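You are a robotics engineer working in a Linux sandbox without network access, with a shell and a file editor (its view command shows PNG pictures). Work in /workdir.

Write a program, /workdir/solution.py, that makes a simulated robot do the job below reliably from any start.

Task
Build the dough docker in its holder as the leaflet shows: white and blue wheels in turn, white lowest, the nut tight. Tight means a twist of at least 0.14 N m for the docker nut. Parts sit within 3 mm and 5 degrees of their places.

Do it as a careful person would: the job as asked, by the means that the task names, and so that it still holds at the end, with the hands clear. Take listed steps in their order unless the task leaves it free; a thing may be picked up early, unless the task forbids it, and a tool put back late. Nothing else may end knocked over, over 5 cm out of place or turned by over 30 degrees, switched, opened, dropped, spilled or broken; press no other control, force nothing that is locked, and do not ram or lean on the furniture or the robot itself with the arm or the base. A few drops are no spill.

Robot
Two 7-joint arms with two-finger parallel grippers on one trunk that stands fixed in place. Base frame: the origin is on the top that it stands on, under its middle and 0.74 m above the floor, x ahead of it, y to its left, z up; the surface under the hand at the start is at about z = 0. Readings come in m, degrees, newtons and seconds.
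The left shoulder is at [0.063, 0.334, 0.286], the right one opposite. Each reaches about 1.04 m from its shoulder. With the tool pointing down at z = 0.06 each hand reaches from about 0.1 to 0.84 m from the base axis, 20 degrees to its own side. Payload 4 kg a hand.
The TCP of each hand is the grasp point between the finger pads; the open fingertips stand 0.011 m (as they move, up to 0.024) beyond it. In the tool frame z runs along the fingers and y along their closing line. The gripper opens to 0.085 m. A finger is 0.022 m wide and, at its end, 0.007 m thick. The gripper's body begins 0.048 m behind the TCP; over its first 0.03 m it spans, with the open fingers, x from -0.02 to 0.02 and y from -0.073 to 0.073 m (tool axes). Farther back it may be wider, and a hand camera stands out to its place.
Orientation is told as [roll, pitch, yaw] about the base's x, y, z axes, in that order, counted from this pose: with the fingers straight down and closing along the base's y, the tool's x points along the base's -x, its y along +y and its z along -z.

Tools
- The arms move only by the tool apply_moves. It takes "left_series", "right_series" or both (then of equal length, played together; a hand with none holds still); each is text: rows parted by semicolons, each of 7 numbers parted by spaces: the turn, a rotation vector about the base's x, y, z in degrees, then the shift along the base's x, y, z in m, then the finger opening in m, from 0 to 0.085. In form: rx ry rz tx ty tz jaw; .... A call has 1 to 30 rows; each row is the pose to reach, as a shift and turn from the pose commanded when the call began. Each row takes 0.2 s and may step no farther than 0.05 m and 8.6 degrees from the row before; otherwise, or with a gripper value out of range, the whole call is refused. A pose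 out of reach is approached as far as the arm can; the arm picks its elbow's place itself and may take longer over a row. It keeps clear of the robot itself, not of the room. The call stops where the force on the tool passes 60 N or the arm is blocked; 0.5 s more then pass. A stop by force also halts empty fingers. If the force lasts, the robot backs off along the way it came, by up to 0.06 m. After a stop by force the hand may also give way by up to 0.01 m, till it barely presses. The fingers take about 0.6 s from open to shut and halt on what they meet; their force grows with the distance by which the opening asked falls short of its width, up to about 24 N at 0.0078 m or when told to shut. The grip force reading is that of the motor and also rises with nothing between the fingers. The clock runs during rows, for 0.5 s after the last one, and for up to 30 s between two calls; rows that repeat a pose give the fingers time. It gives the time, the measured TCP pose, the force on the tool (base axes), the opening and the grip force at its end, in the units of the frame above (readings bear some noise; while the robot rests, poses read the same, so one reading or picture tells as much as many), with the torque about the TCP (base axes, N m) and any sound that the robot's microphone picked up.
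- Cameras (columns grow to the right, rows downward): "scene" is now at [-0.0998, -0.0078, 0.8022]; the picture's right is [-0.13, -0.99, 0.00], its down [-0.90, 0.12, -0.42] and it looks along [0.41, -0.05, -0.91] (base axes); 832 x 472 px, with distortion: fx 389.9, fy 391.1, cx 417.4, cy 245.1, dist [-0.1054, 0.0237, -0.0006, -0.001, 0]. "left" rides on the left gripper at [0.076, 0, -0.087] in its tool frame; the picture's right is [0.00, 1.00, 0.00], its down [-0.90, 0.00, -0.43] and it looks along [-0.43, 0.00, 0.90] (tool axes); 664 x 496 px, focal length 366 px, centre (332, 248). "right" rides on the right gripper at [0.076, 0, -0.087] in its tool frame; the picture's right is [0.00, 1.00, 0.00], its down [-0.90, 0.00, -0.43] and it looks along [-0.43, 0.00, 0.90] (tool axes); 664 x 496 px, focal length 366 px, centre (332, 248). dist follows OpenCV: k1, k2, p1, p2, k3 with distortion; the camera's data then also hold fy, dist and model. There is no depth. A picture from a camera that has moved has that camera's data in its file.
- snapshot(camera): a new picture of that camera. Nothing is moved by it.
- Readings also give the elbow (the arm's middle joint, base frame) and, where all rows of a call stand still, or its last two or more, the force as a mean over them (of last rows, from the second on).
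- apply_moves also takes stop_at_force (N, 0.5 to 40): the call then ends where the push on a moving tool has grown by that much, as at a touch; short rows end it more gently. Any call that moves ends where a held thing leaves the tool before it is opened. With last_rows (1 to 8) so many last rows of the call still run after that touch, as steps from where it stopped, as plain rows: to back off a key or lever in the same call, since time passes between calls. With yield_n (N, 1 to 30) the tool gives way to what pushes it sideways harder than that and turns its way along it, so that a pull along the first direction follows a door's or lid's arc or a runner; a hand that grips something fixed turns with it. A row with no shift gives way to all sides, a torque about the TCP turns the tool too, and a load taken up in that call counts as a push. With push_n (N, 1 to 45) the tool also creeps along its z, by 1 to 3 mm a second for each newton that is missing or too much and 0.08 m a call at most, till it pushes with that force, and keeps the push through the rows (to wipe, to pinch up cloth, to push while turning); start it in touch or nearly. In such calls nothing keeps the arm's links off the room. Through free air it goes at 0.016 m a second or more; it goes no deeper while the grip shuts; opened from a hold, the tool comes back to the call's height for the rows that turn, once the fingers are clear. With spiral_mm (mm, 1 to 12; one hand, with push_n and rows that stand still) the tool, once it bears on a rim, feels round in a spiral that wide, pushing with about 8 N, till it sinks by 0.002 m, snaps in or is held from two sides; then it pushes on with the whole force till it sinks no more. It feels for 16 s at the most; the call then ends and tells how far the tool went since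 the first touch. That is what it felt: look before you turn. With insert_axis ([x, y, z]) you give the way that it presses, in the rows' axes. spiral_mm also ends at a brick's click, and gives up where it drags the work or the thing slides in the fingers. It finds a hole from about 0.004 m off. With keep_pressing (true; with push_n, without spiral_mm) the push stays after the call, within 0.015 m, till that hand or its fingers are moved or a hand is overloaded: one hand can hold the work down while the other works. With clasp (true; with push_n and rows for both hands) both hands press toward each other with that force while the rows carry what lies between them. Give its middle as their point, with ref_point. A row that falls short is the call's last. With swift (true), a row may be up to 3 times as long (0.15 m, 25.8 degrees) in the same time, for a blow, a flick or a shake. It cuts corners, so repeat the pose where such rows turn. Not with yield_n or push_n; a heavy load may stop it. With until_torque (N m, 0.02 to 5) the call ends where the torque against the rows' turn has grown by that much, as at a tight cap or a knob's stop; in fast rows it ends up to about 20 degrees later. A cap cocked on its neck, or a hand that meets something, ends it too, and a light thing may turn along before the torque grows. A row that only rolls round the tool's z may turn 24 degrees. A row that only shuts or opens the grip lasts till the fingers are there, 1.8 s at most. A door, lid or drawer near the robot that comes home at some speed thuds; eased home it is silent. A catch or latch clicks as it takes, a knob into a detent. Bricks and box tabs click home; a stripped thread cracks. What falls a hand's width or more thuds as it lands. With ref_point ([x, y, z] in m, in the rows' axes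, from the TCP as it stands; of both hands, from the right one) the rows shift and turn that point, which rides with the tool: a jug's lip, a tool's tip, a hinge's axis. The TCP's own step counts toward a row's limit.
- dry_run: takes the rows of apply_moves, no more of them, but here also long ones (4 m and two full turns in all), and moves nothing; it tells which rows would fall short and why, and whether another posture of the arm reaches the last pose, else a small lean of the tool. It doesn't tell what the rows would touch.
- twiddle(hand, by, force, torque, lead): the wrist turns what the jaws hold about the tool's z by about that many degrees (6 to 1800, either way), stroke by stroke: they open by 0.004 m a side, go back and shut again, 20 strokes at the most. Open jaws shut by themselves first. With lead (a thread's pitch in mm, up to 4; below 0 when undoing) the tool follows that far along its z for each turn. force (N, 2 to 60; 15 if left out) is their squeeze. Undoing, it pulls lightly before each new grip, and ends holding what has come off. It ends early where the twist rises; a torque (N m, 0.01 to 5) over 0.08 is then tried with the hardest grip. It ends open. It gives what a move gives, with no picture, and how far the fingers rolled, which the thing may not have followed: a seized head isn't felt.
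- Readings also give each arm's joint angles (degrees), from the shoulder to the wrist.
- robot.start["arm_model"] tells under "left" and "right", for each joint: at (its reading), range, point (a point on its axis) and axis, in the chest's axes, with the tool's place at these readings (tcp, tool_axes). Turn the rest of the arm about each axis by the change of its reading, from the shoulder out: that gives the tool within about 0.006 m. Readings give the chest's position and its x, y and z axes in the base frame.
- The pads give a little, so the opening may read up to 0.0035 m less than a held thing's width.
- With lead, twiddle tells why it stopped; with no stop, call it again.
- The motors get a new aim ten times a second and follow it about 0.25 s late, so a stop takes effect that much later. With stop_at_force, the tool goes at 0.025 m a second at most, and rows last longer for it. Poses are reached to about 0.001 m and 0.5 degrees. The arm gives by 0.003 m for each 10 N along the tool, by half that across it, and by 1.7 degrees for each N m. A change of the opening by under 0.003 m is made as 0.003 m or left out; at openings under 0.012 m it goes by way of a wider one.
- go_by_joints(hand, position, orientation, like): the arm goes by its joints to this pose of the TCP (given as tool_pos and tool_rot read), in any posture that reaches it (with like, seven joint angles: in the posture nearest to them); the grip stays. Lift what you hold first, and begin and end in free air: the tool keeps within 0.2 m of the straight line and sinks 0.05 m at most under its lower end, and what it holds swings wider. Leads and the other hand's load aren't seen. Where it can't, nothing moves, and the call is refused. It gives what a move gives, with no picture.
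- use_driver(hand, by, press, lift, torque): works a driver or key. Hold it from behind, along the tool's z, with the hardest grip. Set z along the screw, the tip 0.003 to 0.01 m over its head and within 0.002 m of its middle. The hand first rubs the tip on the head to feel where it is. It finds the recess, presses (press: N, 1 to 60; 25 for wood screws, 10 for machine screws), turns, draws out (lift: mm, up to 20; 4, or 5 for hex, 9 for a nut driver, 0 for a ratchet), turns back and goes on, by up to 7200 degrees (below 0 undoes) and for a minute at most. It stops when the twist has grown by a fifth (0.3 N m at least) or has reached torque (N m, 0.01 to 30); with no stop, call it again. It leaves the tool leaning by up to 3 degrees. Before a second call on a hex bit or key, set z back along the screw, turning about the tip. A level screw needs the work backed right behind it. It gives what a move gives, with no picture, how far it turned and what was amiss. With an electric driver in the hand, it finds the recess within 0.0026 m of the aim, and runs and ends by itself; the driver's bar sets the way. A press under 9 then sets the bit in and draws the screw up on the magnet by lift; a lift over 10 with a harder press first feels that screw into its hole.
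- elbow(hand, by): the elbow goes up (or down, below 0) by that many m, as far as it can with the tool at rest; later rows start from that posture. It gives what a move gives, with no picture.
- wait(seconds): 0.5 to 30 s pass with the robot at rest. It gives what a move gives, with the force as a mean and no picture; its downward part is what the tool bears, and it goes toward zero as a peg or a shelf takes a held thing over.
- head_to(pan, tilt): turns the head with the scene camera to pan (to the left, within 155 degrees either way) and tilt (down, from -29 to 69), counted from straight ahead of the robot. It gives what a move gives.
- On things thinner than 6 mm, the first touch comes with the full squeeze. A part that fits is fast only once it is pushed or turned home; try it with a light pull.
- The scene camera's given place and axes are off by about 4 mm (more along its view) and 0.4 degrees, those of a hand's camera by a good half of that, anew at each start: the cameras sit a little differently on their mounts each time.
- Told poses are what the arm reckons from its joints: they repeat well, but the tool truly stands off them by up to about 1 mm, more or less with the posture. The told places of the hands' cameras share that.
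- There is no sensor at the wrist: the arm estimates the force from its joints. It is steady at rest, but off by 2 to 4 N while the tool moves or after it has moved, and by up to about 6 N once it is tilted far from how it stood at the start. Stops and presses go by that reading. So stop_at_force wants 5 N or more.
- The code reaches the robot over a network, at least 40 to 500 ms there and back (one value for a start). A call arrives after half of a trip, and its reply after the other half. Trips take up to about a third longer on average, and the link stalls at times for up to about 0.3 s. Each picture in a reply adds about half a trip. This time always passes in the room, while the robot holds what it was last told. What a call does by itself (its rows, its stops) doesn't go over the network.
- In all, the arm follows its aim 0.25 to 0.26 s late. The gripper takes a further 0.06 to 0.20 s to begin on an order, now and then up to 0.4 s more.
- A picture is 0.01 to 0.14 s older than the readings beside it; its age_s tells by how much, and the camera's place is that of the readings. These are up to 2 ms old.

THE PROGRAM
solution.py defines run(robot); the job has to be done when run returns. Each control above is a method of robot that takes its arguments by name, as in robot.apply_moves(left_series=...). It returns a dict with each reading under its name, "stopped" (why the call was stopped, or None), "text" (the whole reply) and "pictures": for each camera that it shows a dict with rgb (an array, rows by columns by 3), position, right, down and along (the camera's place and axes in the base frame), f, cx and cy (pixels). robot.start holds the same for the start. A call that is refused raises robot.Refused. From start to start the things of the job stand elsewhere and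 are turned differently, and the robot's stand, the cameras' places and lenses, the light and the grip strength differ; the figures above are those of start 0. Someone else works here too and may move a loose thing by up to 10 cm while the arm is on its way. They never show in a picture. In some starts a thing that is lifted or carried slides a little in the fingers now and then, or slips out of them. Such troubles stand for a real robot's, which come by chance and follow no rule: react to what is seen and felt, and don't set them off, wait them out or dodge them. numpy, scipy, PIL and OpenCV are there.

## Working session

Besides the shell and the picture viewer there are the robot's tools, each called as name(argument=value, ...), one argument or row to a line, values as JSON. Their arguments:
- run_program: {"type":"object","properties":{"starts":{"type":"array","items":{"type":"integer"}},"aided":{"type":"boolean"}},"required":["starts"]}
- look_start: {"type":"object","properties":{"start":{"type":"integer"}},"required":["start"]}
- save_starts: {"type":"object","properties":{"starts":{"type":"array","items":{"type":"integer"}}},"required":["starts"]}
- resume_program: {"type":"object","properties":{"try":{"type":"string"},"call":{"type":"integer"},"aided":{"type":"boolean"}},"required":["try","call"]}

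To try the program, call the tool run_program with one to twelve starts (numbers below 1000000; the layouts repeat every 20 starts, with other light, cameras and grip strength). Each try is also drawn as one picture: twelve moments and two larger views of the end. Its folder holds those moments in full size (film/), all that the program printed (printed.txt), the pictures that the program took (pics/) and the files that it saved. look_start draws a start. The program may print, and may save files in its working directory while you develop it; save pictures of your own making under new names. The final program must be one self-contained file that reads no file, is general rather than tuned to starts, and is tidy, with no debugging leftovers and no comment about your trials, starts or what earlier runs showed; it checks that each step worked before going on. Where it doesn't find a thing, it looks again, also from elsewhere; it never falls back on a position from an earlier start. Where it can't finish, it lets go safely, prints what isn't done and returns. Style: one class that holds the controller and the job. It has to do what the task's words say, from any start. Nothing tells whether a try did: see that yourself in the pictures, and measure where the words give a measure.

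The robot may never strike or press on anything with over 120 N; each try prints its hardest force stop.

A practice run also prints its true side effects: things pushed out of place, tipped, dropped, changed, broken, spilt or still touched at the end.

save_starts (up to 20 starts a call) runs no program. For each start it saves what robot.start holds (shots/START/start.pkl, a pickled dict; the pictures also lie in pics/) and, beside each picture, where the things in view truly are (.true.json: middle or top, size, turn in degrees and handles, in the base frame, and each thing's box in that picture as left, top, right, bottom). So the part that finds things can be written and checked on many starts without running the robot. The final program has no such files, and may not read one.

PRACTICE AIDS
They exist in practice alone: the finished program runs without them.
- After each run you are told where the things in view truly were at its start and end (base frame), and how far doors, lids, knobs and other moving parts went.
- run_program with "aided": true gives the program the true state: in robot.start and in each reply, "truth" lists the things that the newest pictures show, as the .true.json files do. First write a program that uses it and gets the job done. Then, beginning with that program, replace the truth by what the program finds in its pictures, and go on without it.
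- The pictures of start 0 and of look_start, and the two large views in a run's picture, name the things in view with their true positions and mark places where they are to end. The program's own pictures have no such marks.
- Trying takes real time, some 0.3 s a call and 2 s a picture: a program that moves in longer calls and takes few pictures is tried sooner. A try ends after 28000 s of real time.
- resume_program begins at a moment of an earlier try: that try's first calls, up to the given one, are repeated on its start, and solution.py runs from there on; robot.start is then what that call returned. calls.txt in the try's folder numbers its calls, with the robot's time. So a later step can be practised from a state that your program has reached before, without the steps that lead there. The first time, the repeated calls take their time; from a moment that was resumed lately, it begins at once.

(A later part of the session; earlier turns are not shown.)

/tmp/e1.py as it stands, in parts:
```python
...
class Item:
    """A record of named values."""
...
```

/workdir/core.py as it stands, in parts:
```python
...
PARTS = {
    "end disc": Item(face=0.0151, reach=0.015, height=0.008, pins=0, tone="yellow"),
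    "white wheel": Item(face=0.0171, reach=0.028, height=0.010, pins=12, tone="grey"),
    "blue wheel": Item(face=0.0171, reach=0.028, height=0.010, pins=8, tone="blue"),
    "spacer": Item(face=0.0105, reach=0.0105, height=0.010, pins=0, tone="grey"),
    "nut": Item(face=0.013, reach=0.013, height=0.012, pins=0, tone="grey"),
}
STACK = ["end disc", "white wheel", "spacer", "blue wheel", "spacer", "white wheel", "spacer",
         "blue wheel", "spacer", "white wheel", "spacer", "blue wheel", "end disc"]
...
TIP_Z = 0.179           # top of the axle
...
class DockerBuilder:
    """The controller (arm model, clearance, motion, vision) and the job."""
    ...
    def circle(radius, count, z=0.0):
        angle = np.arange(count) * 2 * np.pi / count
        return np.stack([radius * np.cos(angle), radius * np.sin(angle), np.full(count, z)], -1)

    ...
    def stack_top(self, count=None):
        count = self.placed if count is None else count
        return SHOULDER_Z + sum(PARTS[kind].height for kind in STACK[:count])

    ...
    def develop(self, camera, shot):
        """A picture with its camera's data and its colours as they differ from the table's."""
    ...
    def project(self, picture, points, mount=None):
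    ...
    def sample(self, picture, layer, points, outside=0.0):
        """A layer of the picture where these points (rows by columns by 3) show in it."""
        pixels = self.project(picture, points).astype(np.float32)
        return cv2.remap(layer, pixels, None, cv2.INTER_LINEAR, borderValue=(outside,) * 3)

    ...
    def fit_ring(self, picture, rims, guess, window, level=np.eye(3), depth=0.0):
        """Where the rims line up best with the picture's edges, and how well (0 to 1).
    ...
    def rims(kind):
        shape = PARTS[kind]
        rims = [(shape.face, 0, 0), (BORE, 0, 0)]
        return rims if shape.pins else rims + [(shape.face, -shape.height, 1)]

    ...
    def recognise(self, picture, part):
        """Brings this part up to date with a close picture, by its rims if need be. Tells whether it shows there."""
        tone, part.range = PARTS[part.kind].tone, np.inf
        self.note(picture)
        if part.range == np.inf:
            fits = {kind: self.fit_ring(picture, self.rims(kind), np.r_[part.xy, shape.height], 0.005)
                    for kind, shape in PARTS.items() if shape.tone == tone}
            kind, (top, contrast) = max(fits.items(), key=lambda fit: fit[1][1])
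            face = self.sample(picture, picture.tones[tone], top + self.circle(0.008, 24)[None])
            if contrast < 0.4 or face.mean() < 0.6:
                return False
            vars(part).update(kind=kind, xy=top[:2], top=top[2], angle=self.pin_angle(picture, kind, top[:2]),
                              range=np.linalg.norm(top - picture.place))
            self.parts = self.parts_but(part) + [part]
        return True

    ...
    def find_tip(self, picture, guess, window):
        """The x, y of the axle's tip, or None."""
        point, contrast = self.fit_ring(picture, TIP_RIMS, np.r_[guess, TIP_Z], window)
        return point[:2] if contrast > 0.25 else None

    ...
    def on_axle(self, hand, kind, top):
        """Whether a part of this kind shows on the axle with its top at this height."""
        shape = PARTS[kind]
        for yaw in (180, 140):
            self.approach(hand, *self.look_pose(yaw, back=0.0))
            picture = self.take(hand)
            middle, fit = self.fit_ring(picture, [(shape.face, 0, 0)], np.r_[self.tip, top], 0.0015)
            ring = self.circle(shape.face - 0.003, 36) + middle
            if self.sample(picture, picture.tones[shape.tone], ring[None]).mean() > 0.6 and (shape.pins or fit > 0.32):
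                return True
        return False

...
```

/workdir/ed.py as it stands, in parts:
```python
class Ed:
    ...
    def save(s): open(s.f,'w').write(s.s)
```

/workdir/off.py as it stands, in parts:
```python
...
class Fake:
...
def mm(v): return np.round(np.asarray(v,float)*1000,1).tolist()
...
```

```bash
cd /workdir; for d in runs/022_*; do echo "$d: $(ls $d/pics | grep scene | grep png | tr '\n' ' ') | $(ls $d/pics | grep -c png) pics, twiddle $(grep -c twiddle $d/calls.txt), waits $(grep -c wait $d/calls.txt), first twiddle at $(grep -m1 twiddle $d/calls.txt)"; done; cmp solution.py final_v1.py && cmp solution.py runs/022_start38712/solution.py && echo same
```

```text
runs/022_start26602: 000_scene.png 005_scene.png  | 75 pics, twiddle 9, waits 4, first twiddle at 296 474.6 s twiddle
runs/022_start27703: 000_scene.png 005_scene.png  | 71 pics, twiddle 9, waits 15, first twiddle at 290 490.9 s twiddle
runs/022_start28805: 000_scene.png 005_scene.png  | 76 pics, twiddle 9, waits 5, first twiddle at 305 481.8 s twiddle
runs/022_start29908: 000_scene.png 005_scene.png  | 72 pics, twiddle 10, waits 6, first twiddle at 291 494.5 s twiddle
runs/022_start31009: 000_scene.png 005_scene.png  | 75 pics, twiddle 9, waits 8, first twiddle at 309 517.9 s twiddle
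runs/022_start32111: 000_scene.png 005_scene.png 306_scene.png  | 81 pics, twiddle 9, waits 11, first twiddle at 324 532.7 s twiddle
runs/022_start33213: 000_scene.png 005_scene.png  | 76 pics, twiddle 9, waits 5, first twiddle at 294 511.8 s twiddle
runs/022_start34314: 000_scene.png 005_scene.png 066_scene.png  | 79 pics, twiddle 9, waits 13, first twiddle at 318 516.6 s twiddle
runs/022_start35404: 000_scene.png 005_scene.png 189_scene.png  | 76 pics, twiddle 9, waits 5, first twiddle at 301 537.2 s twiddle
runs/022_start36515: 000_scene.png 005_scene.png  | 78 pics, twiddle 9, waits 4, first twiddle at 318 509.3 s twiddle
runs/022_start37606: 000_scene.png 005_scene.png  | 73 pics, twiddle 9, waits 10, first twiddle at 290 462.7 s twiddle
runs/022_start38712: 000_scene.png 005_scene.png 046_scene.png 265_scene.png 340_scene.png  | 93 pics, twiddle 9, waits 5, first twiddle at 359 637.7 s twiddle
same
```

```bash
cd /workdir && cat > sheet.py <<'E'
import sys, glob, os
from PIL import Image, ImageDraw
def sheet(cases, out, before=4, after=3):
    W,H=250,187
    cols=before+after+1
    im=Image.new('RGB',(cols*W,len(cases)*H))
    for r,(run,key) in enumerate(cases):
        d=f'runs/{run}/pics/'
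        names=sorted(os.path.basename(f) for f in glob.glob(d+'*.png'))
        k=names.index(key+'_scene.png')
        for c,n in enumerate(names[k-before:k+after+1]):
            p=Image.open(d+n).convert('RGB').resize((W,H))
            ImageDraw.Draw(p).text((5,5),run[9:]+' '+n[:-4],fill=(255,0,0))
            im.paste(p,(c*W,r*H))
    im.save(out)
sheet([('022_start32111','306'),('022_start34314','066'),('022_start35404','189'),('022_start38712','046'),('022_start38712','265'),('022_start38712','340')],'m_022.png')
E
python sheet.py
```

```text
(no output)
```

View /workdir/m_022.png

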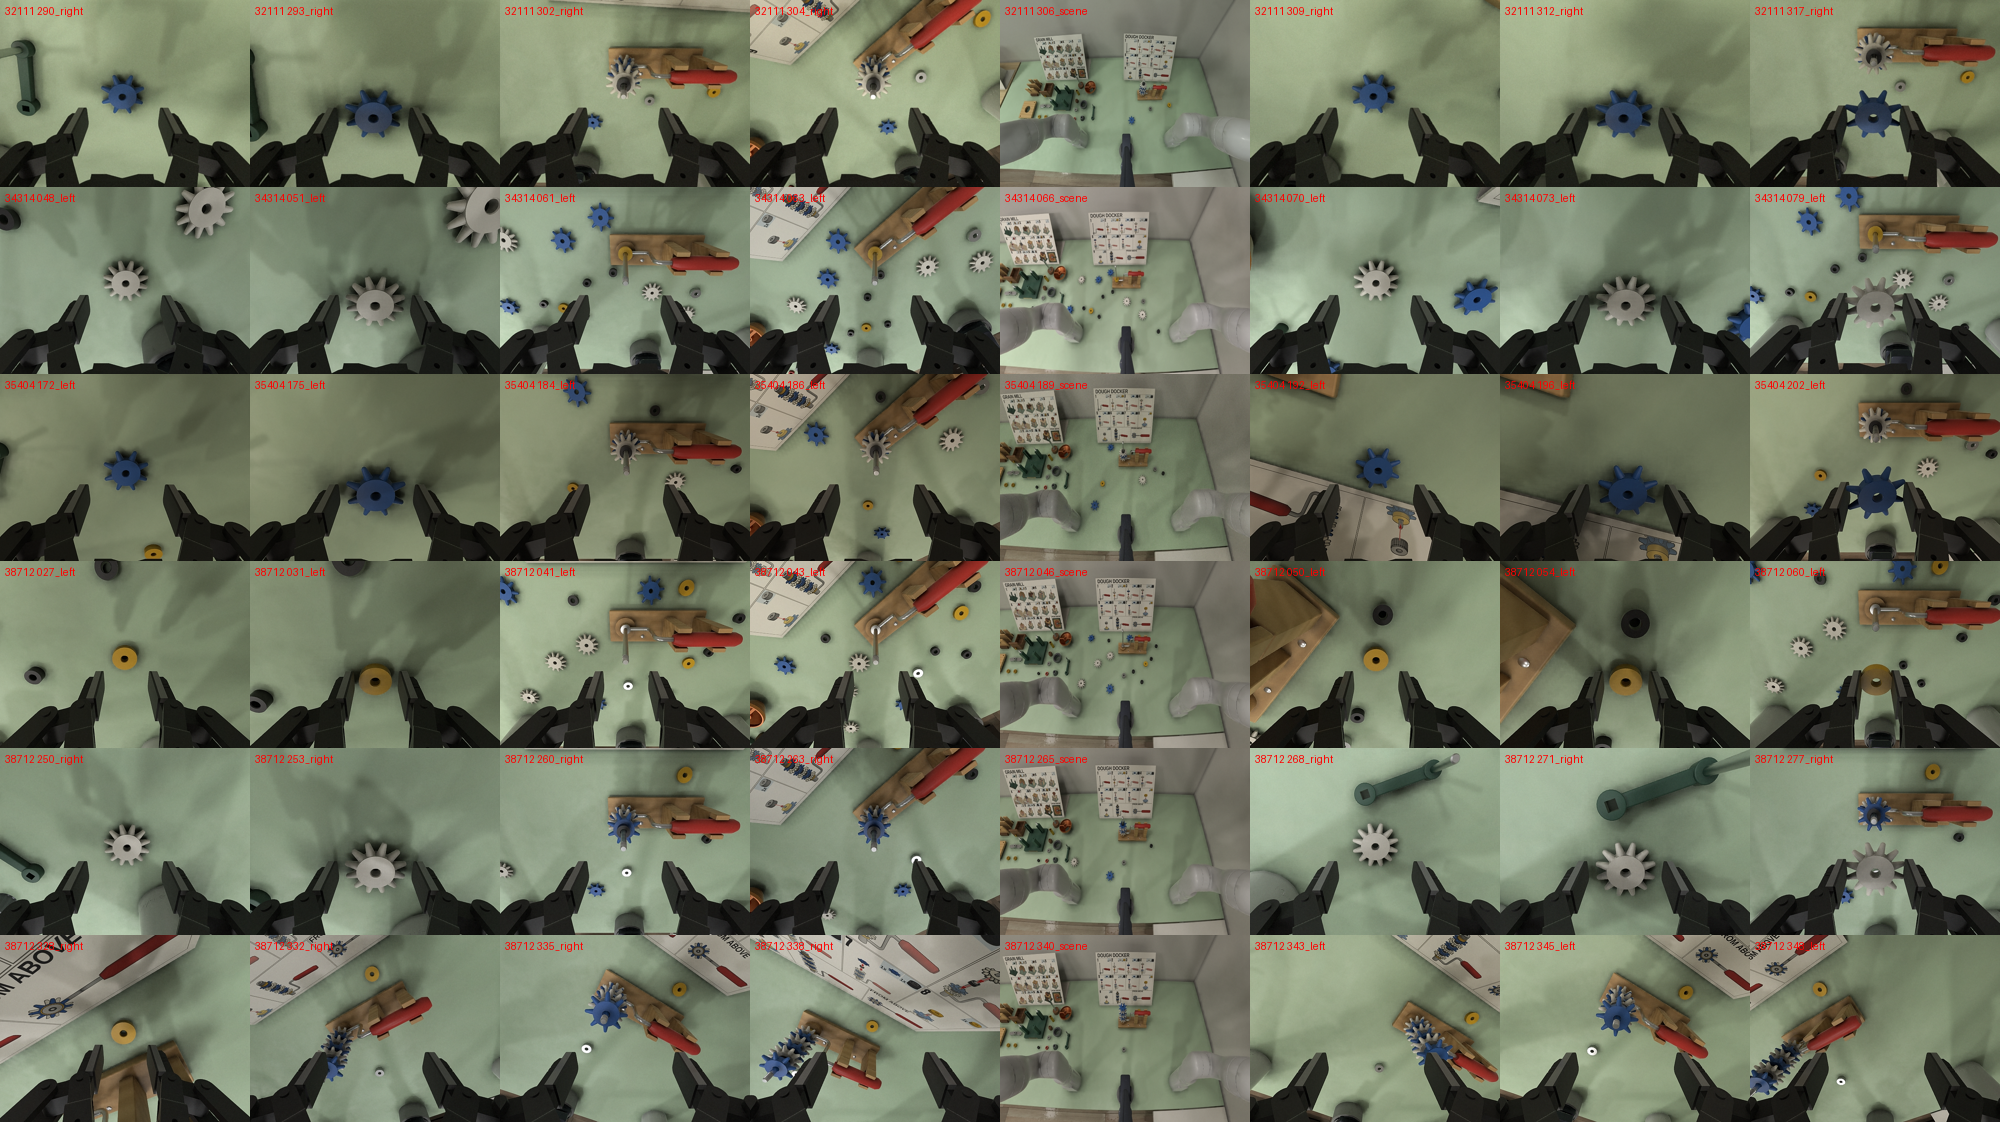

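```bash
cd /workdir && python - <<'E'
from PIL import Image, ImageDraw
import glob,os
d='runs/022_start38712/pics/'
names=sorted(os.path.basename(f) for f in glob.glob(d+'*.png'))
k=names.index('328_right.png')
names=names[k-1:]
print(names)
W,H=400,300
cols=5
im=Image.new('RGB',(cols*W,((len(names)+cols-1)//cols)*H))
for i,n in enumerate(names):
    p=Image.open(d+n).convert('RGB').resize((W,H))
    ImageDraw.Draw(p).text((5,5),n[:-4],fill=(255,0,0))
    im.paste(p,((i%cols)*W,(i//cols)*H))
im.save('m_38712.png')
E
cat off.py | head -60; cat runs/022_start38712/pics/328_right.json
```

```text
['324_right.png', '328_right.png', '332_right.png', '335_right.png', '338_right.png', '340_scene.png', '343_left.png', '345_left.png', '348_left.png', '351_left.png', '354_left.png', '357_left.png', '368_left.png', '371_left.png', '377_left.png', '384_left.png', '387_left.png', '390_left.png', '394_left.png']
import pickle,json,numpy as np,sys,time,importlib
import core
from core import *
class Fake:
    Refused=RuntimeError
    def __init__(s,st): s.start=st
NAME={'end disc':'end disc','white pin wheel':'white wheel','blue pin wheel':'blue wheel','wheel spacer':'spacer','docker nut':'nut'}
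import glob,cv2
from PIL import Image, ImageDraw
def unplain(v):
    if isinstance(v,dict) and '__item__' in v: return Item(**{a:unplain(b) for a,b in v['__item__'].items()})
    if isinstance(v,dict): return {a:unplain(b) for a,b in v.items()}
    if isinstance(v,list): return [unplain(b) for b in v]
    return v
def restore(f):
    d=pickle.load(open(f,'rb')); b=DockerBuilder(Fake(d['state']))
    vars(b).update(unplain(d['fields']))
    shot=dict(d['shot'],rgb=np.array(Image.open(f[:-4]+'.png').convert('RGB')))
    p=b.develop(d['camera'],shot); p.rgb=shot['rgb']
    return b,p
def tile(b,p,centre,r,rings=(),txt='',size=220):
    px=b.project(p,np.array(centre)); rp=r*p.focal[0]/((np.array(centre)-p.place)@p.axes[:,2])
    k=size/(2*rp); M=np.array([[k,0,size/2-k*px[0]],[0,k,size/2-k*px[1]]])
    im=Image.fromarray(cv2.warpAffine(p.rgb,M,(size,size),flags=cv2.INTER_CUBIC)); D=ImageDraw.Draw(im)
    for pts,col in rings:
        for u,v in (b.project(p,pts)-px)*k+size/2: D.point((u,v),fill=col)
    D.text((1,1),txt,fill=(255,0,0)); return im
def sheet(ims,out='/tmp/a.png',cols=7):
    w=ims[0].width;M=Image.new('RGB',(w*cols,w*max(1,(len(ims)+cols-1)//cols)))
    for k,i in enumerate(ims): M.paste(i,((k%cols)*w,(k//cols)*w))
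    M.save(out)
def mm(v): return np.round(np.asarray(v,float)*1000,1).tolist()
def restore_full(f):
    b,p=restore(f); d=f.rsplit('/',1)[0]
    b0,p0=restore(sorted(glob.glob(d+'/d*_survey_scene.pkl'))[-1]); b0.mounts=b.mounts; b0.overview=p0; b0.map_table()
    b.clutter=b0.clutter; b.overview=p0
    return b,p
{"position": [0.5381, -0.1473, 0.1567], "right": [-0.5058, -0.8626, -0.0009], "down": [-0.7785, 0.456, 0.4312], "along": [-0.3716, 0.2188, -0.9022], "f": 365.8, "cx": 332.0, "cy": 248.0, "age_s": 0.106}
```

View /workdir/m_38712.png

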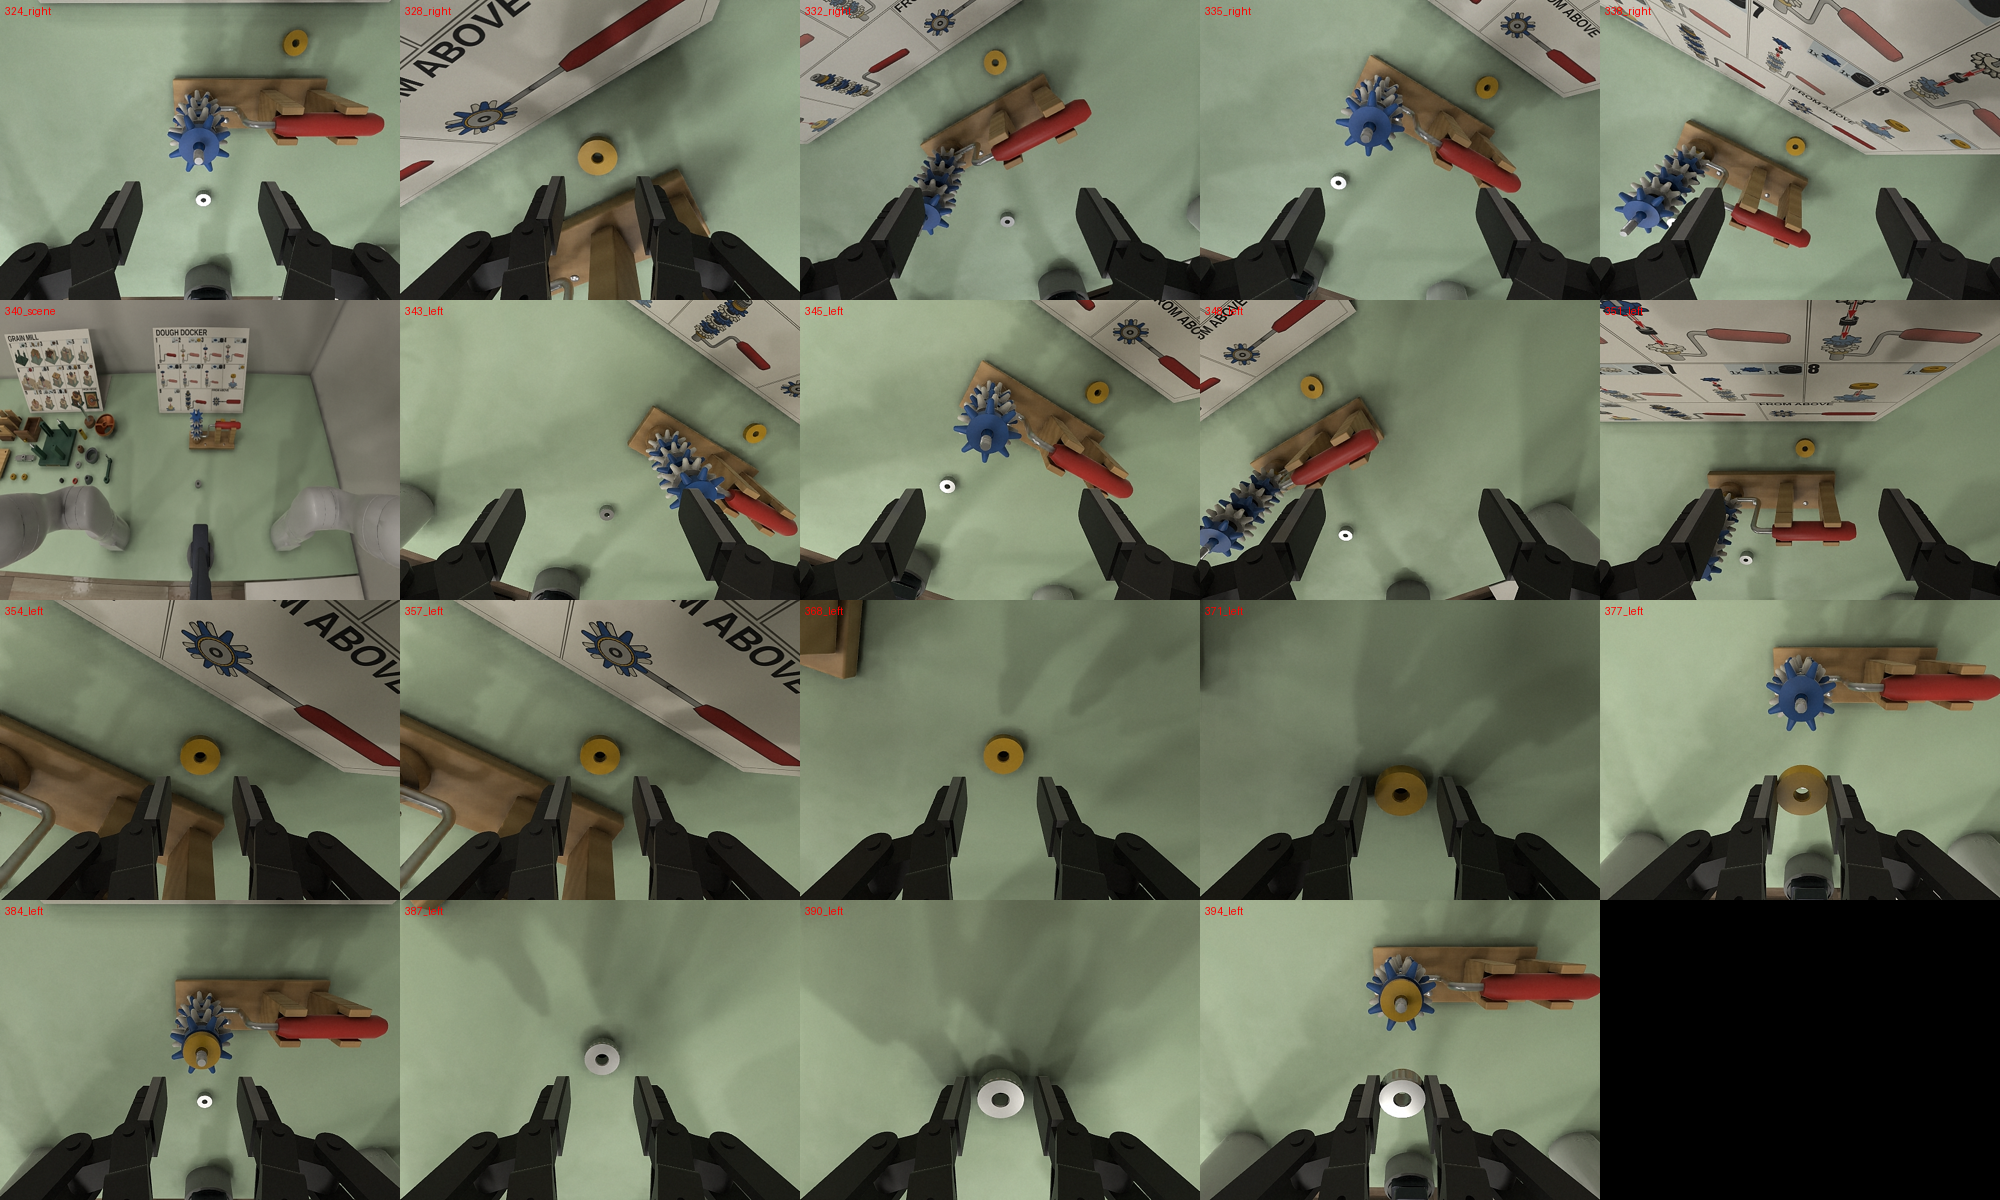

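```bash
cd /workdir && cat > t60.py <<'E'
from off import *
st=pickle.load(open('shots/12/start.pkl','rb'))
b=DockerBuilder(Fake(st))
def load(run,name):
    d=json.load(open(f'runs/{run}/pics/{name}.json')); d['rgb']=np.array(Image.open(f'runs/{run}/pics/{name}.png').convert('RGB'))
    p=b.develop(name.split('_')[1],d); p.rgb=d['rgb']; p.bodies=[]; return p
for name in ('324_right','328_right','332_right','335_right','354_left'):
    p=load('022_start38712',name)
    top,c=b.fit_ring(p,b.rims('end disc'),np.array([0.473,-0.107,0.008]),0.006)
    ring=top+b.circle(0.008,24)[None]
    rgb=b.sample(p,p.rgb.astype(np.float32),ring)[0].mean(0)
    print(name,mm(top),round(c,2),rgb.round(),{k:round(float(b.sample(p,v,ring).mean()),2) for k,v in p.tones.items()})
    px=b.project(p,top+np.array([0,0.035,0])).astype(int); print('   table',p.rgb[px[1],px[0]])
E
python t60.py; ls shots | head -50 | tr '\n' ' '
```

```text
324_right [470.7, -106.1, 8.0] 0.75 [129.  99.  27.] {'table': 0.0, 'grey': 0.0, 'yellow': 1.0, 'blue': 0.0, 'warm': 0.0, 'red': 0.0, 'light': -0.73}
   table [103 114  92]
328_right [472.0, -106.1, 8.0] 0.76 [166. 133.  69.] {'table': 0.0, 'grey': 0.0, 'yellow': 0.39, 'blue': 0.0, 'warm': 0.47, 'red': 0.0, 'light': -0.15}
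   table [65 65 59]
332_right [471.5, -105.5, 8.0] 0.81 [144. 112.  43.] {'table': 0.0, 'grey': 0.0, 'yellow': 1.0, 'blue': 0.0, 'warm': 0.0, 'red': 0.0, 'light': -0.37}
   table [115 127 106]
335_right [470.8, -107.4, 8.0] 0.74 [116.  89.  24.] {'table': 0.0, 'grey': 0.0, 'yellow': 1.0, 'blue': 0.0, 'warm': 0.0, 'red': 0.0, 'light': -0.76}
   table [101 114  91]
354_left [471.2, -110.8, 8.0] 0.73 [114.  85.  19.] {'table': 0.0, 'grey': 0.0, 'yellow': 1.0, 'blue': 0.0, 'warm': 0.0, 'red': 0.0, 'light': -0.59}
   table [ 98 108  84]
0 1 10 11 12 13 14 15 16 17 18 19 2 3 4 5 6 7 8 9 
```

```bash
cd /workdir && ls runs | cut -c1-3 | sort | uniq -c | tr '\n' ' '; ls shots/12 shots/12/pics; python - <<'E'
import json
t=json.load(open('/workdir/shots/12/pics/000_scene.true.json')) if __import__('os').path.exists('/workdir/shots/12/pics/000_scene.true.json') else None
print(str(t)[:900])
E
nproc
```

```text
      1 002       1 003       1 004       1 005       1 006       1 007       1 008       1 009       1 010       3 011      10 012      12 013       6 014      12 015      12 016      12 017       3 018      12 019      12 020      12 021      12 022 shots/12:
pics
start.pkl

shots/12/pics:
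000_left.json
000_left.png
000_left.true.json
000_right.json
000_right.png
000_right.true.json
000_scene.json
000_scene.png
000_scene.true.json
{'time_s': 0.0, 'things': [{'name': 'end disc', 'centre': [0.473, -0.107, 0.004], 'size': [0.03, 0.029, 0.008], 'yaw': 11.0, 'tilt': 0, 'foot_top_z': [0.0, 0.008]}, {'name': 'white pin wheel', 'centre': [0.183, 0.301, 0.005], 'size': [0.056, 0.056, 0.01], 'yaw': -59.0, 'tilt': 0, 'foot_top_z': [0.0, 0.01], 'box': [287, 251, 311, 273]}, {'name': 'wheel spacer', 'centre': [0.45, 0.129, 0.005], 'size': [0.021, 0.02, 0.01], 'yaw': -161.0, 'tilt': 0, 'foot_top_z': [0.0, 0.01], 'box': [383, 165, 391, 175]}, {'name': 'blue pin wheel', 'centre': [0.468, -0.035, 0.005], 'size': [0.056, 0.056, 0.01], 'yaw': -81.0, 'tilt': 0, 'foot_top_z': [0.0, 0.01], 'box': [440, 160, 462, 176]}, {'name': 'wheel spacer', 'centre': [0.252, -0.057, 0.005], 'size': [0.021, 0.02, 0.01], 'yaw': -23.0, 'tilt': 0, 'foot_top_z': [0.0, 0.01], 'box': [451, 241, 461, 251]}, {'name': 'white pin wheel', 'centre': [0.3, 0.199,
2
```

```bash
cd /workdir && cat > t61.py <<'E'
from off import *
import os
cv2.setNumThreads(1)
st=pickle.load(open('shots/12/start.pkl','rb'))
b=DockerBuilder(Fake(st))
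part=int(sys.argv[1])
runs=sorted(r for r in os.listdir('runs') if r[:3] in ('013','015','016','017','019','020','021','022'))[part::2]
out=[]
for run in runs:
    s=int(run.split('start')[1].split('_')[0])
    things=json.load(open(f'shots/{s%20}/pics/000_scene.true.json'))['things']
    fr=[t for t in things if t['name']=='docker frame']
    spots=[('table',np.r_[t['centre'][:2],0.008]) for t in things if t['name']=='end disc']
    if fr:
        ax=np.array(fr[0]['centre'][:2])+(0,0.0895)
        spots+=[('low',np.r_[ax,0.046]),('top',np.r_[ax,0.163])]
    for f in sorted(glob.glob(f'runs/{run}/pics/*.json')):
        if 'true' in f or 'scene' in f: continue
        d=json.load(open(f)); pos=np.array(d['position'])
        near=[(n,q) for n,q in spots if np.linalg.norm(pos[:2]-q[:2])<0.2 and pos[2]<0.34]
        if not near: continue
        d['rgb']=np.array(Image.open(f[:-5]+'.png').convert('RGB'))
        p=b.develop('left',d)
        for n,q in near:
            px=b.project(p,q)
            if not (20<px[0]<640 and 20<px[1]<476): continue
            top,c=b.fit_ring(p,[(0.0151,0,0)],q,0.005)
            ring=top+b.circle(0.012 if n!='table' else 0.008,24)[None]
            v={k:float(b.sample(p,l,ring).mean()) for k,l in p.tones.items()}
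            if c>0.45:
                rgb=b.sample(p,d['rgb'].astype(np.float32),ring)[0]
                out.append((run,os.path.basename(f)[:-5],n,top,c,v,pos-top,np.median(rgb,0)))
pickle.dump(out,open(f'/tmp/glare{part}.pkl','wb'))
print(len(out))
E
(OMP_NUM_THREADS=1 python t61.py 0 & OMP_NUM_THREADS=1 python t61.py 1; wait)
```

```text
685
676
```

```bash
cd /workdir && cat > t62.py <<'E'
import pickle,numpy as np
R=pickle.load(open('/tmp/glare0.pkl','rb'))+pickle.load(open('/tmp/glare1.pkl','rb'))
for n in ('table','low','top'):
    S=[r for r in R if r[2]==n and r[5]['table']<0.3 and r[5]['blue']<0.2 and r[7][0]>1.1*r[7][1] and r[7][1]>1.25*r[7][2]]
    y=np.array([r[5]['yellow'] for r in S]); print(n,len(S),np.percentile(y,[0,0.5,1,2,5,50]).round(2))
    for r in sorted(S,key=lambda r:r[5]['yellow'])[:14]:
        e=r[6]; print('  ',r[0],r[1],'c',round(r[4],2),'y',round(r[5]['yellow'],2),'w',round(r[5]['warm'],2),'rgb',r[7].round(),'zen',round(np.degrees(np.arctan2(np.hypot(*e[:2]),e[2]))),'az',round(np.degrees(np.arctan2(e[1],e[0]))),'rng',round(np.linalg.norm(e),2))
E
python t62.py
```

```text
table 984 [0.   0.   0.01 0.08 0.49 1.  ]
   013_start21 031_left c 0.71 y 0.0 w 0.58 rgb [111.  97.  59.] zen 37 az -2 rng 0.13
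   013_start5 031_left c 0.7 y 0.0 w 0.42 rgb [144. 125.  81.] zen 37 az -1 rng 0.13
   019_start124 335_right c 0.6 y 0.0 w 0.59 rgb [69. 62. 42.] zen 36 az 1 rng 0.13
   022_start35404 310_right c 0.76 y 0.0 w 0.54 rgb [88. 71. 44.] zen 36 az 8 rng 0.13
   015_start24 288_left c 0.77 y 0.0 w 0.56 rgb [117.  93.  57.] zen 35 az -11 rng 0.13
   015_start34 315_right c 0.75 y 0.0 w 0.44 rgb [149. 124.  79.] zen 37 az -7 rng 0.13
   019_start116 291_left c 0.6 y 0.0 w 0.52 rgb [117.  99.  65.] zen 36 az -1 rng 0.13
   020_start12314 312_right c 0.73 y 0.0 w 0.43 rgb [124.  99.  62.] zen 36 az 2 rng 0.13
   022_start34314 326_right c 0.72 y 0.0 w 0.48 rgb [128. 106.  71.] zen 37 az 9 rng 0.13
   019_start113 295_left c 0.77 y 0.0 w 0.58 rgb [130. 105.  62.] zen 37 az -8 rng 0.13
   019_start124 030_left c 0.8 y 0.01 w 0.6 rgb [106.  88.  56.] zen 36 az -1 rng 0.13
   019_start111 219_right c 0.46 y 0.01 w 0.51 rgb [193. 160.  92.] zen 55 az -78 rng 0.16
   017_start104 031_left c 0.85 y 0.01 w 0.56 rgb [139. 121.  77.] zen 36 az 2 rng 0.13
   021_start18920 292_right c 0.72 y 0.01 w 0.61 rgb [107.  89.  53.] zen 35 az -20 rng 0.13
low 234 [0.09 0.13 0.32 0.65 0.76 0.88]
   022_start33213 049_left c 0.57 y 0.09 w 0.41 rgb [134. 109.  63.] zen 55 az -9 rng 0.19
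   020_start11213 049_left c 0.52 y 0.12 w 0.46 rgb [138. 114.  68.] zen 56 az -9 rng 0.19
   016_start53 050_left c 0.56 y 0.18 w 0.38 rgb [142. 111.  57.] zen 55 az -9 rng 0.19
   021_start22226 049_right c 0.49 y 0.62 w 0.2 rgb [145. 113.  45.] zen 53 az -5 rng 0.17
   016_start46 049_right c 0.65 y 0.64 w 0.18 rgb [157. 127.  53.] zen 52 az -3 rng 0.17
   021_start24430 045_right c 0.57 y 0.66 w 0.24 rgb [139. 108.  46.] zen 15 az -2 rng 0.29
   017_start106 051_right c 0.63 y 0.69 w 0.15 rgb [163. 124.  44.] zen 53 az -4 rng 0.18
   017_start108 046_right c 0.57 y 0.71 w 0.2 rgb [123. 100.  45.] zen 16 az -2 rng 0.29
   022_start37606 049_right c 0.55 y 0.71 w 0.12 rgb [173. 133.  51.] zen 52 az -4 rng 0.17
   022_start29908 045_right c 0.52 y 0.73 w 0.15 rgb [147. 119.  53.] zen 15 az 1 rng 0.29
   021_start25532 049_left c 0.45 y 0.75 w 0.0 rgb [139. 107.  29.] zen 38 az 72 rng 0.14
   019_start126 046_right c 0.59 y 0.75 w 0.16 rgb [136. 105.  45.] zen 15 az 0 rng 0.29
   016_start50 048_right c 0.58 y 0.76 w 0.14 rgb [155. 127.  61.] zen 15 az -2 rng 0.29
   019_start126 049_right c 0.7 y 0.76 w 0.11 rgb [136. 102.  36.] zen 52 az -4 rng 0.17
top 138 [0.85 0.86 0.87 0.88 0.88 0.98]
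   020_start4503 309_left c 0.67 y 0.85 w 0.07 rgb [142. 114.  49.] zen 25 az -3 rng 0.18
   022_start33213 310_left c 0.74 y 0.87 w 0.07 rgb [127.  96.  35.] zen 26 az 1 rng 0.18
   017_start109 335_left c 0.73 y 0.88 w 0.04 rgb [108.  85.  30.] zen 26 az 0 rng 0.18
   022_start38712 384_left c 0.73 y 0.88 w 0.03 rgb [126.  98.  36.] zen 26 az 1 rng 0.18
   021_start14516 303_left c 0.79 y 0.88 w 0.03 rgb [141. 104.  35.] zen 25 az 0 rng 0.18
   022_start34314 338_right c 0.76 y 0.88 w 0.02 rgb [156. 123.  50.] zen 26 az 0 rng 0.18
   021_start24430 304_left c 0.72 y 0.88 w 0.03 rgb [108.  86.  30.] zen 25 az 1 rng 0.18
   021_start17819 326_left c 0.76 y 0.88 w 0.05 rgb [154. 123.  44.] zen 25 az -1 rng 0.18
   022_start28805 309_left c 0.73 y 0.88 w 0.04 rgb [116.  94.  39.] zen 25 az -2 rng 0.18
   019_start117 330_left c 0.66 y 0.89 w 0.03 rgb [165. 139.  61.] zen 26 az -1 rng 0.18
   020_start11213 303_left c 0.71 y 0.89 w 0.04 rgb [134. 105.  45.] zen 26 az 0 rng 0.18
   022_start36515 335_left c 0.79 y 0.89 w 0.03 rgb [158. 135.  55.] zen 25 az 0 rng 0.18
   015_start35 338_left c 0.75 y 0.89 w 0.02 rgb [157. 129.  49.] zen 26 az -1 rng 0.18
   017_start106 343_right c 0.74 y 0.89 w 0.04 rgb [169. 129.  51.] zen 25 az 0 rng 0.17
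```

```bash
cd /workdir && cat > t63.py <<'E'
from off import *
import os
cv2.setNumThreads(1)
st=pickle.load(open('shots/12/start.pkl','rb'))
b=DockerBuilder(Fake(st))
part=int(sys.argv[1])
runs=sorted(r for r in os.listdir('runs') if r[:3] in ('016','017','019','020','021','022'))[part::2]
out=[]
def load(f):
    d=json.load(open(f)); d['rgb']=np.array(Image.open(f[:-5]+'.png').convert('RGB')); return b.develop('left',d)
for run in runs:
    s=int(run.split('start')[1].split('_')[0])
    things=json.load(open(f'shots/{s%20}/pics/000_scene.true.json'))['things']
    fr=[t for t in things if t['name']=='docker frame']
    ax=np.array(fr[0]['centre'][:2])+(0,0.0895)
    fs=[f for f in sorted(glob.glob(f'runs/{run}/pics/*.json')) if 'true' not in f and 'scene' not in f]
    P=[np.array(json.load(open(f))['position']) for f in fs]
    def at(i,yaw,back=0.0):
        a=np.radians(yaw-180); return i<len(P) and np.linalg.norm(P[i]-np.r_[ax+(0.076+back)*np.array([np.cos(a),np.sin(a)]),0.322])<0.009
    checks=[i for i in range(len(fs)) if at(i,180)]
    good=[i for i in checks if not at(i+1,140)]
    if len(good)!=13: print(run,'checks',len(checks),len(good)); continue
    def test(i,k,truth,how):
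        p=load(fs[i]); tip=b.find_tip(p,ax,0.007)
        if tip is None: return
        kind=STACK[k]; shape=PARTS[kind]; z=b.stack_top(k+1)
        guess=ax+(tip-ax)*(0.322-z)/(0.322-TIP_Z)*0.6
        m,fit=b.fit_ring(p,[(shape.face,0,0)],np.r_[guess,z],0.003)
        ring=(b.circle(shape.face-0.003,36)+m)[None]
        out.append((run,os.path.basename(fs[i])[:-5],k,truth,how,fit,{t:float(b.sample(p,l,ring).mean()) for t,l in p.tones.items()}))
    for k,i in enumerate(good):
        test(i,k,True,'')
        if k<12: test(i,k+1,False,'')
    for i in range(3,good[0]):
        if at(i,180,0.04) or at(i,180,-0.04) or abs(P[i][2]-0.322)<0.005 and np.linalg.norm(P[i][:2]-ax)<0.13: test(i,0,False,'cal')
pickle.dump(out,open(f'/tmp/onax{part}.pkl','wb'))
E
(OMP_NUM_THREADS=1 python t63.py 0 & OMP_NUM_THREADS=1 python t63.py 1; wait)
cat > t64.py <<'E'
import pickle,numpy as np
from core import *
R=pickle.load(open('/tmp/onax0.pkl','rb'))+pickle.load(open('/tmp/onax1.pkl','rb'))
for k in range(13):
    tone=PARTS[STACK[k]].tone
    line=f'{k:2d} {STACK[k]:12s}'
    for truth in (True,False):
        S=[r for r in R if r[2]==k and r[3]==truth]
        t=np.array([r[6][tone] for r in S]); f=np.array([r[5] for r in S])
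        q=[0,5,50] if truth else [50,95,100]
        line+=f" | {'on ' if truth else 'off'} n={len(S):3d} tone {np.percentile(t,q).round(2)} fit {np.percentile(f,q).round(2)}"
    print(line)
E
python t64.py
```

```text
016_start43 checks 9 5
016_start46 checks 11 7
016_start48 checks 9 3
016_start52 checks 13 8
016_start54 checks 9 4
016_start59 checks 16 8
017_start103 checks 13 12
017_start105 checks 13 12
017_start107 checks 13 12
017_start109 checks 13 12
017_start119 checks 13 12
019_start112 checks 13 12
019_start114 checks 13 12
019_start116 checks 13 12
019_start118 checks 13 12
019_start126 checks 13 12
019_start139 checks 13 12
020_start11213 checks 13 12
020_start12314 checks 13 12
020_start3402 checks 13 12
020_start7809 checks 13 12
020_start9011 checks 13 12
021_start14516 checks 13 12
021_start16718 checks 13 12
021_start18920 checks 13 12
021_start21124 checks 13 12
021_start23327 checks 13 12
021_start25532 checks 13 12
022_start27703 checks 13 12
022_start29908 checks 13 12
022_start32111 checks 14 12
022_start34314 checks 14 12
022_start36515 checks 13 12
022_start38712 checks 15 12
016_start42 checks 11 3
016_start45 checks 12 9
016_start47 checks 15 1
016_start50 checks 15 8
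016_start53 checks 10 7
016_start56 checks 6 3
017_start100 checks 13 12
017_start102 checks 13 12
017_start104 checks 14 12
017_start106 checks 13 12
017_start108 checks 13 12
017_start110 checks 13 12
019_start113 checks 13 12
019_start115 checks 14 12
019_start117 checks 13 12
019_start124 checks 15 12
019_start127 checks 13 12
020_start10112 checks 14 12
020_start1200 checks 13 12
020_start4503 checks 13 12
020_start6708 checks 13 12
020_start8910 checks 13 12
021_start13415 checks 13 12
021_start15617 checks 13 12
021_start17819 checks 13 12
021_start22226 checks 13 12
021_start24430 checks 13 12
022_start26602 checks 13 12
022_start28805 checks 13 12
022_start31009 checks 13 12
022_start33213 checks 13 12
022_start35404 checks 14 12
022_start37606 checks 13 12
 0 end disc     | on  n=  5 tone [0.86 0.87 0.88] fit [0.53 0.54 0.6 ] | off n= 30 tone [0. 0. 0.] fit [0.17 0.27 0.33]
 1 white wheel  | on  n=  5 tone [0.96 0.96 0.97] fit [0.21 0.21 0.23] | off n=  5 tone [0.   0.07 0.09] fit [0.29 0.31 0.31]
 2 spacer       | on  n=  5 tone [0.92 0.92 0.94] fit [0.47 0.47 0.5 ] | off n=  5 tone [0.96 1.   1.  ] fit [0.12 0.15 0.16]
 3 blue wheel   | on  n=  5 tone [0.89 0.89 0.89] fit [0.23 0.24 0.31] | off n=  5 tone [0. 0. 0.] fit [0.04 0.08 0.08]
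 4 spacer       | on  n=  5 tone [0.92 0.93 0.94] fit [0.5  0.5  0.53] | off n=  5 tone [0.02 0.04 0.05] fit [0.14 0.21 0.22]
 5 white wheel  | on  n=  5 tone [0.95 0.96 0.97] fit [0.19 0.2  0.26] | off n=  5 tone [0.23 0.31 0.33] fit [0.07 0.08 0.08]
 6 spacer       | on  n=  5 tone [0.89 0.9  0.92] fit [0.41 0.42 0.46] | off n=  5 tone [0.96 0.98 0.98] fit [0.09 0.15 0.16]
 7 blue wheel   | on  n=  5 tone [0.9  0.9  0.93] fit [0.21 0.22 0.31] | off n=  5 tone [0. 0. 0.] fit [0.04 0.08 0.08]
 8 spacer       | on  n=  5 tone [0.88 0.89 0.91] fit [0.49 0.49 0.58] | off n=  5 tone [0.   0.01 0.01] fit [0.11 0.19 0.19]
 9 white wheel  | on  n=  5 tone [1. 1. 1.] fit [0.17 0.19 0.28] | off n=  5 tone [0.25 0.44 0.46] fit [0.07 0.09 0.09]
10 spacer       | on  n=  5 tone [0.99 0.99 1.  ] fit [0.45 0.46 0.54] | off n=  5 tone [1. 1. 1.] fit [0.15 0.23 0.25]
11 blue wheel   | on  n=  5 tone [0.9  0.9  0.91] fit [0.19 0.2  0.39] | off n=  5 tone [0. 0. 0.] fit [0.11 0.15 0.15]
12 end disc     | on  n=  5 tone [0.91 0.91 0.92] fit [0.47 0.5  0.74] | off n=  5 tone [0. 0. 0.] fit [0.18 0.22 0.23]
```

```bash
cd /workdir && python - <<'E'
import json,glob,numpy as np,os
for run in ('021_start13415','021_start14516','022_start26602','021_start20021'):
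    s=int(run.split('start')[1])
    things=json.load(open(f'shots/{s%20}/pics/000_scene.true.json'))['things']
    ax=np.array([t for t in things if t['name']=='docker frame'][0]['centre'][:2])+(0,0.0895)
    fs=[f for f in sorted(glob.glob(f'runs/{run}/pics/*.json')) if 'true' not in f and 'scene' not in f]
    P=[np.array(json.load(open(f))['position']) for f in fs]
    def at(i,yaw,back=0.0):
        a=np.radians(yaw-180); return i<len(P) and np.linalg.norm(P[i]-np.r_[ax+(0.076+back)*np.array([np.cos(a),np.sin(a)]),0.322])<0.009
    checks=[i for i in range(len(fs)) if at(i,180)]
    print(run,[os.path.basename(fs[i])[:-5] for i in checks])
    for i in checks:
        if at(i+1,140): print('   second look',os.path.basename(fs[i+1]),P[i+1]-np.r_[ax,0])
E
```

```text
021_start13415 ['044_left', '086_right', '105_right', '124_right', '144_right', '164_right', '184_right', '207_left', '226_left', '264_left', '283_left', '320_left', '339_left']
   second look 050_right.json [ 0.0587 -0.0491  0.3211]
021_start14516 ['044_right', '067_right', '087_right', '107_right', '126_right', '147_right', '167_right', '187_right', '206_right', '226_right', '263_left', '284_left', '303_left']
   second look 230_left.json [ 0.0609 -0.0474  0.3222]
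022_start26602 ['054_right', '075_right', '097_right', '116_right', '137_right', '157_right', '195_left', '213_left', '233_left', '252_left', '273_left', '296_right', '314_right']
   second look 162_left.json [ 0.0601 -0.0472  0.323 ]
021_start20021 ['044_left', '065_left', '086_left', '106_left', '126_left', '147_left', '167_left', '187_left', '206_left', '226_left', '277_right', '298_left', '319_left']
```

```bash
cd /workdir && sed -i "s/good=\[i for i in checks if not at(i+1,140)\]/good=[i for i in checks if not (at(i+1,140) and fs[i][-9:]==fs[i+1][-9:])]/; s/('016','017'/('017'/" t63.py && (OMP_NUM_THREADS=1 python t63.py 0 & OMP_NUM_THREADS=1 python t63.py 1; wait) && python t64.py
```

```text
 0 end disc     | on  n= 60 tone [0.41 0.73 0.88] fit [0.18 0.53 0.59] | off n=363 tone [0.   0.   0.04] fit [0.18 0.28 0.35]
 1 white wheel  | on  n= 60 tone [0.68 0.95 0.97] fit [0.06 0.17 0.23] | off n= 60 tone [0.   0.08 0.1 ] fit [0.29 0.33 0.35]
 2 spacer       | on  n= 60 tone [0.9  0.91 0.94] fit [0.44 0.47 0.49] | off n= 60 tone [0.96 1.   1.  ] fit [0.13 0.19 0.22]
 3 blue wheel   | on  n= 60 tone [0.87 0.88 0.89] fit [0.17 0.21 0.29] | off n= 60 tone [0. 0. 0.] fit [0.06 0.09 0.1 ]
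 4 spacer       | on  n= 60 tone [0.9  0.91 0.93] fit [0.48 0.5  0.55] | off n= 60 tone [0.02 0.08 0.09] fit [0.14 0.2  0.22]
 5 white wheel  | on  n= 60 tone [0.94 0.94 0.97] fit [0.1  0.12 0.26] | off n= 60 tone [0.23 0.29 0.35] fit [0.05 0.08 0.09]
 6 spacer       | on  n= 60 tone [0.86 0.87 0.92] fit [0.41 0.42 0.48] | off n= 60 tone [0.95 0.99 1.  ] fit [0.11 0.15 0.19]
 7 blue wheel   | on  n= 60 tone [0.89 0.9  0.92] fit [0.14 0.16 0.3 ] | off n= 60 tone [0.   0.   0.02] fit [0.05 0.11 0.13]
 8 spacer       | on  n= 60 tone [0.88 0.89 0.93] fit [0.44 0.49 0.56] | off n= 60 tone [0.   0.01 0.01] fit [0.13 0.18 0.22]
 9 white wheel  | on  n= 60 tone [1. 1. 1.] fit [0.07 0.13 0.29] | off n= 60 tone [0.22 0.36 0.46] fit [0.08 0.12 0.14]
10 spacer       | on  n= 60 tone [0.99 0.99 1.  ] fit [0.34 0.42 0.49] | off n= 60 tone [1. 1. 1.] fit [0.14 0.2  0.25]
11 blue wheel   | on  n= 60 tone [0.89 0.9  0.91] fit [0.14 0.18 0.39] | off n= 60 tone [0.   0.   0.01] fit [0.11 0.14 0.15]
12 end disc     | on  n= 60 tone [0.86 0.89 0.92] fit [0.47 0.51 0.69] | off n= 60 tone [0. 0. 0.] fit [0.19 0.28 0.34]
```

```bash
cd /workdir && python - <<'E'
s=open('core.py').read()
def rep(a,b):
    global s
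    assert s.count(a)==1,(a,s.count(a))
    s=s.replace(a,b)
rep('''STACK = ["end disc", "white wheel",''','''# The least share of its tone that a part's face shows; the discs pale where they mirror the light.
TONE_SHARE = {"yellow": 0.3, "grey": 0.6, "blue": 0.6}
STACK = ["end disc", "white wheel",''')
rep('''if contrast < 0.4 or face.mean() < 0.6:''','''if contrast < 0.4 or face.mean() < TONE_SHARE[tone]:''')
rep('''            ring = self.circle(shape.face - 0.003, 36) + middle
            if self.sample(picture, picture.tones[shape.tone], ring[None]).mean() > 0.6 and (shape.pins or fit > 0.32):
''','''            face = self.sample(picture, picture.tones[shape.tone], middle + self.circle(shape.face - 0.003, 36)[None])
            if face.mean() > TONE_SHARE[shape.tone] and (shape.pins or fit > 0.32):
''')
open('core.py','w').write(s)
E
(cat core.py; printf '\n\ndef run(robot):\n    DockerBuilder(robot).build()\n') > solution.py && diff final_v1.py solution.py; awk 'length>120' solution.py | wc -l
cat >> t60.py <<'E'
p=load('022_start38712','328_right')
b.holder=np.array([0.395,0.0175,0.0]); b.clutter=Item(origin=np.array([-0.1,-0.95,0]),cell=0.01,taken=np.zeros((100,190),bool),unseen=np.zeros((100,190),bool))
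part=Item(kind='end disc',xy=np.array([0.472,-0.107]),top=0.008,angle=0.0,range=0.3); b.parts=[part]
print('recognised:',b.recognise(p,part),mm(part.xy))
E
python t60.py | tail -1
```

```text
21a22,23
> # The least share of its tone that a part's face shows; the discs pale where they mirror the light.
> TONE_SHARE = {"yellow": 0.3, "grey": 0.6, "blue": 0.6}
783c785
<             if contrast < 0.4 or face.mean() < 0.6:
---
>             if contrast < 0.4 or face.mean() < TONE_SHARE[tone]:
1236,1237c1238,1239
<             ring = self.circle(shape.face - 0.003, 36) + middle
<             if self.sample(picture, picture.tones[shape.tone], ring[None]).mean() > 0.6 and (shape.pins or fit > 0.32):
---
>             face = self.sample(picture, picture.tones[shape.tone], middle + self.circle(shape.face - 0.003, 36)[None])
>             if face.mean() > TONE_SHARE[shape.tone] and (shape.pins or fit > 0.32):
0
recognised: True [472.0, -106.1]
```

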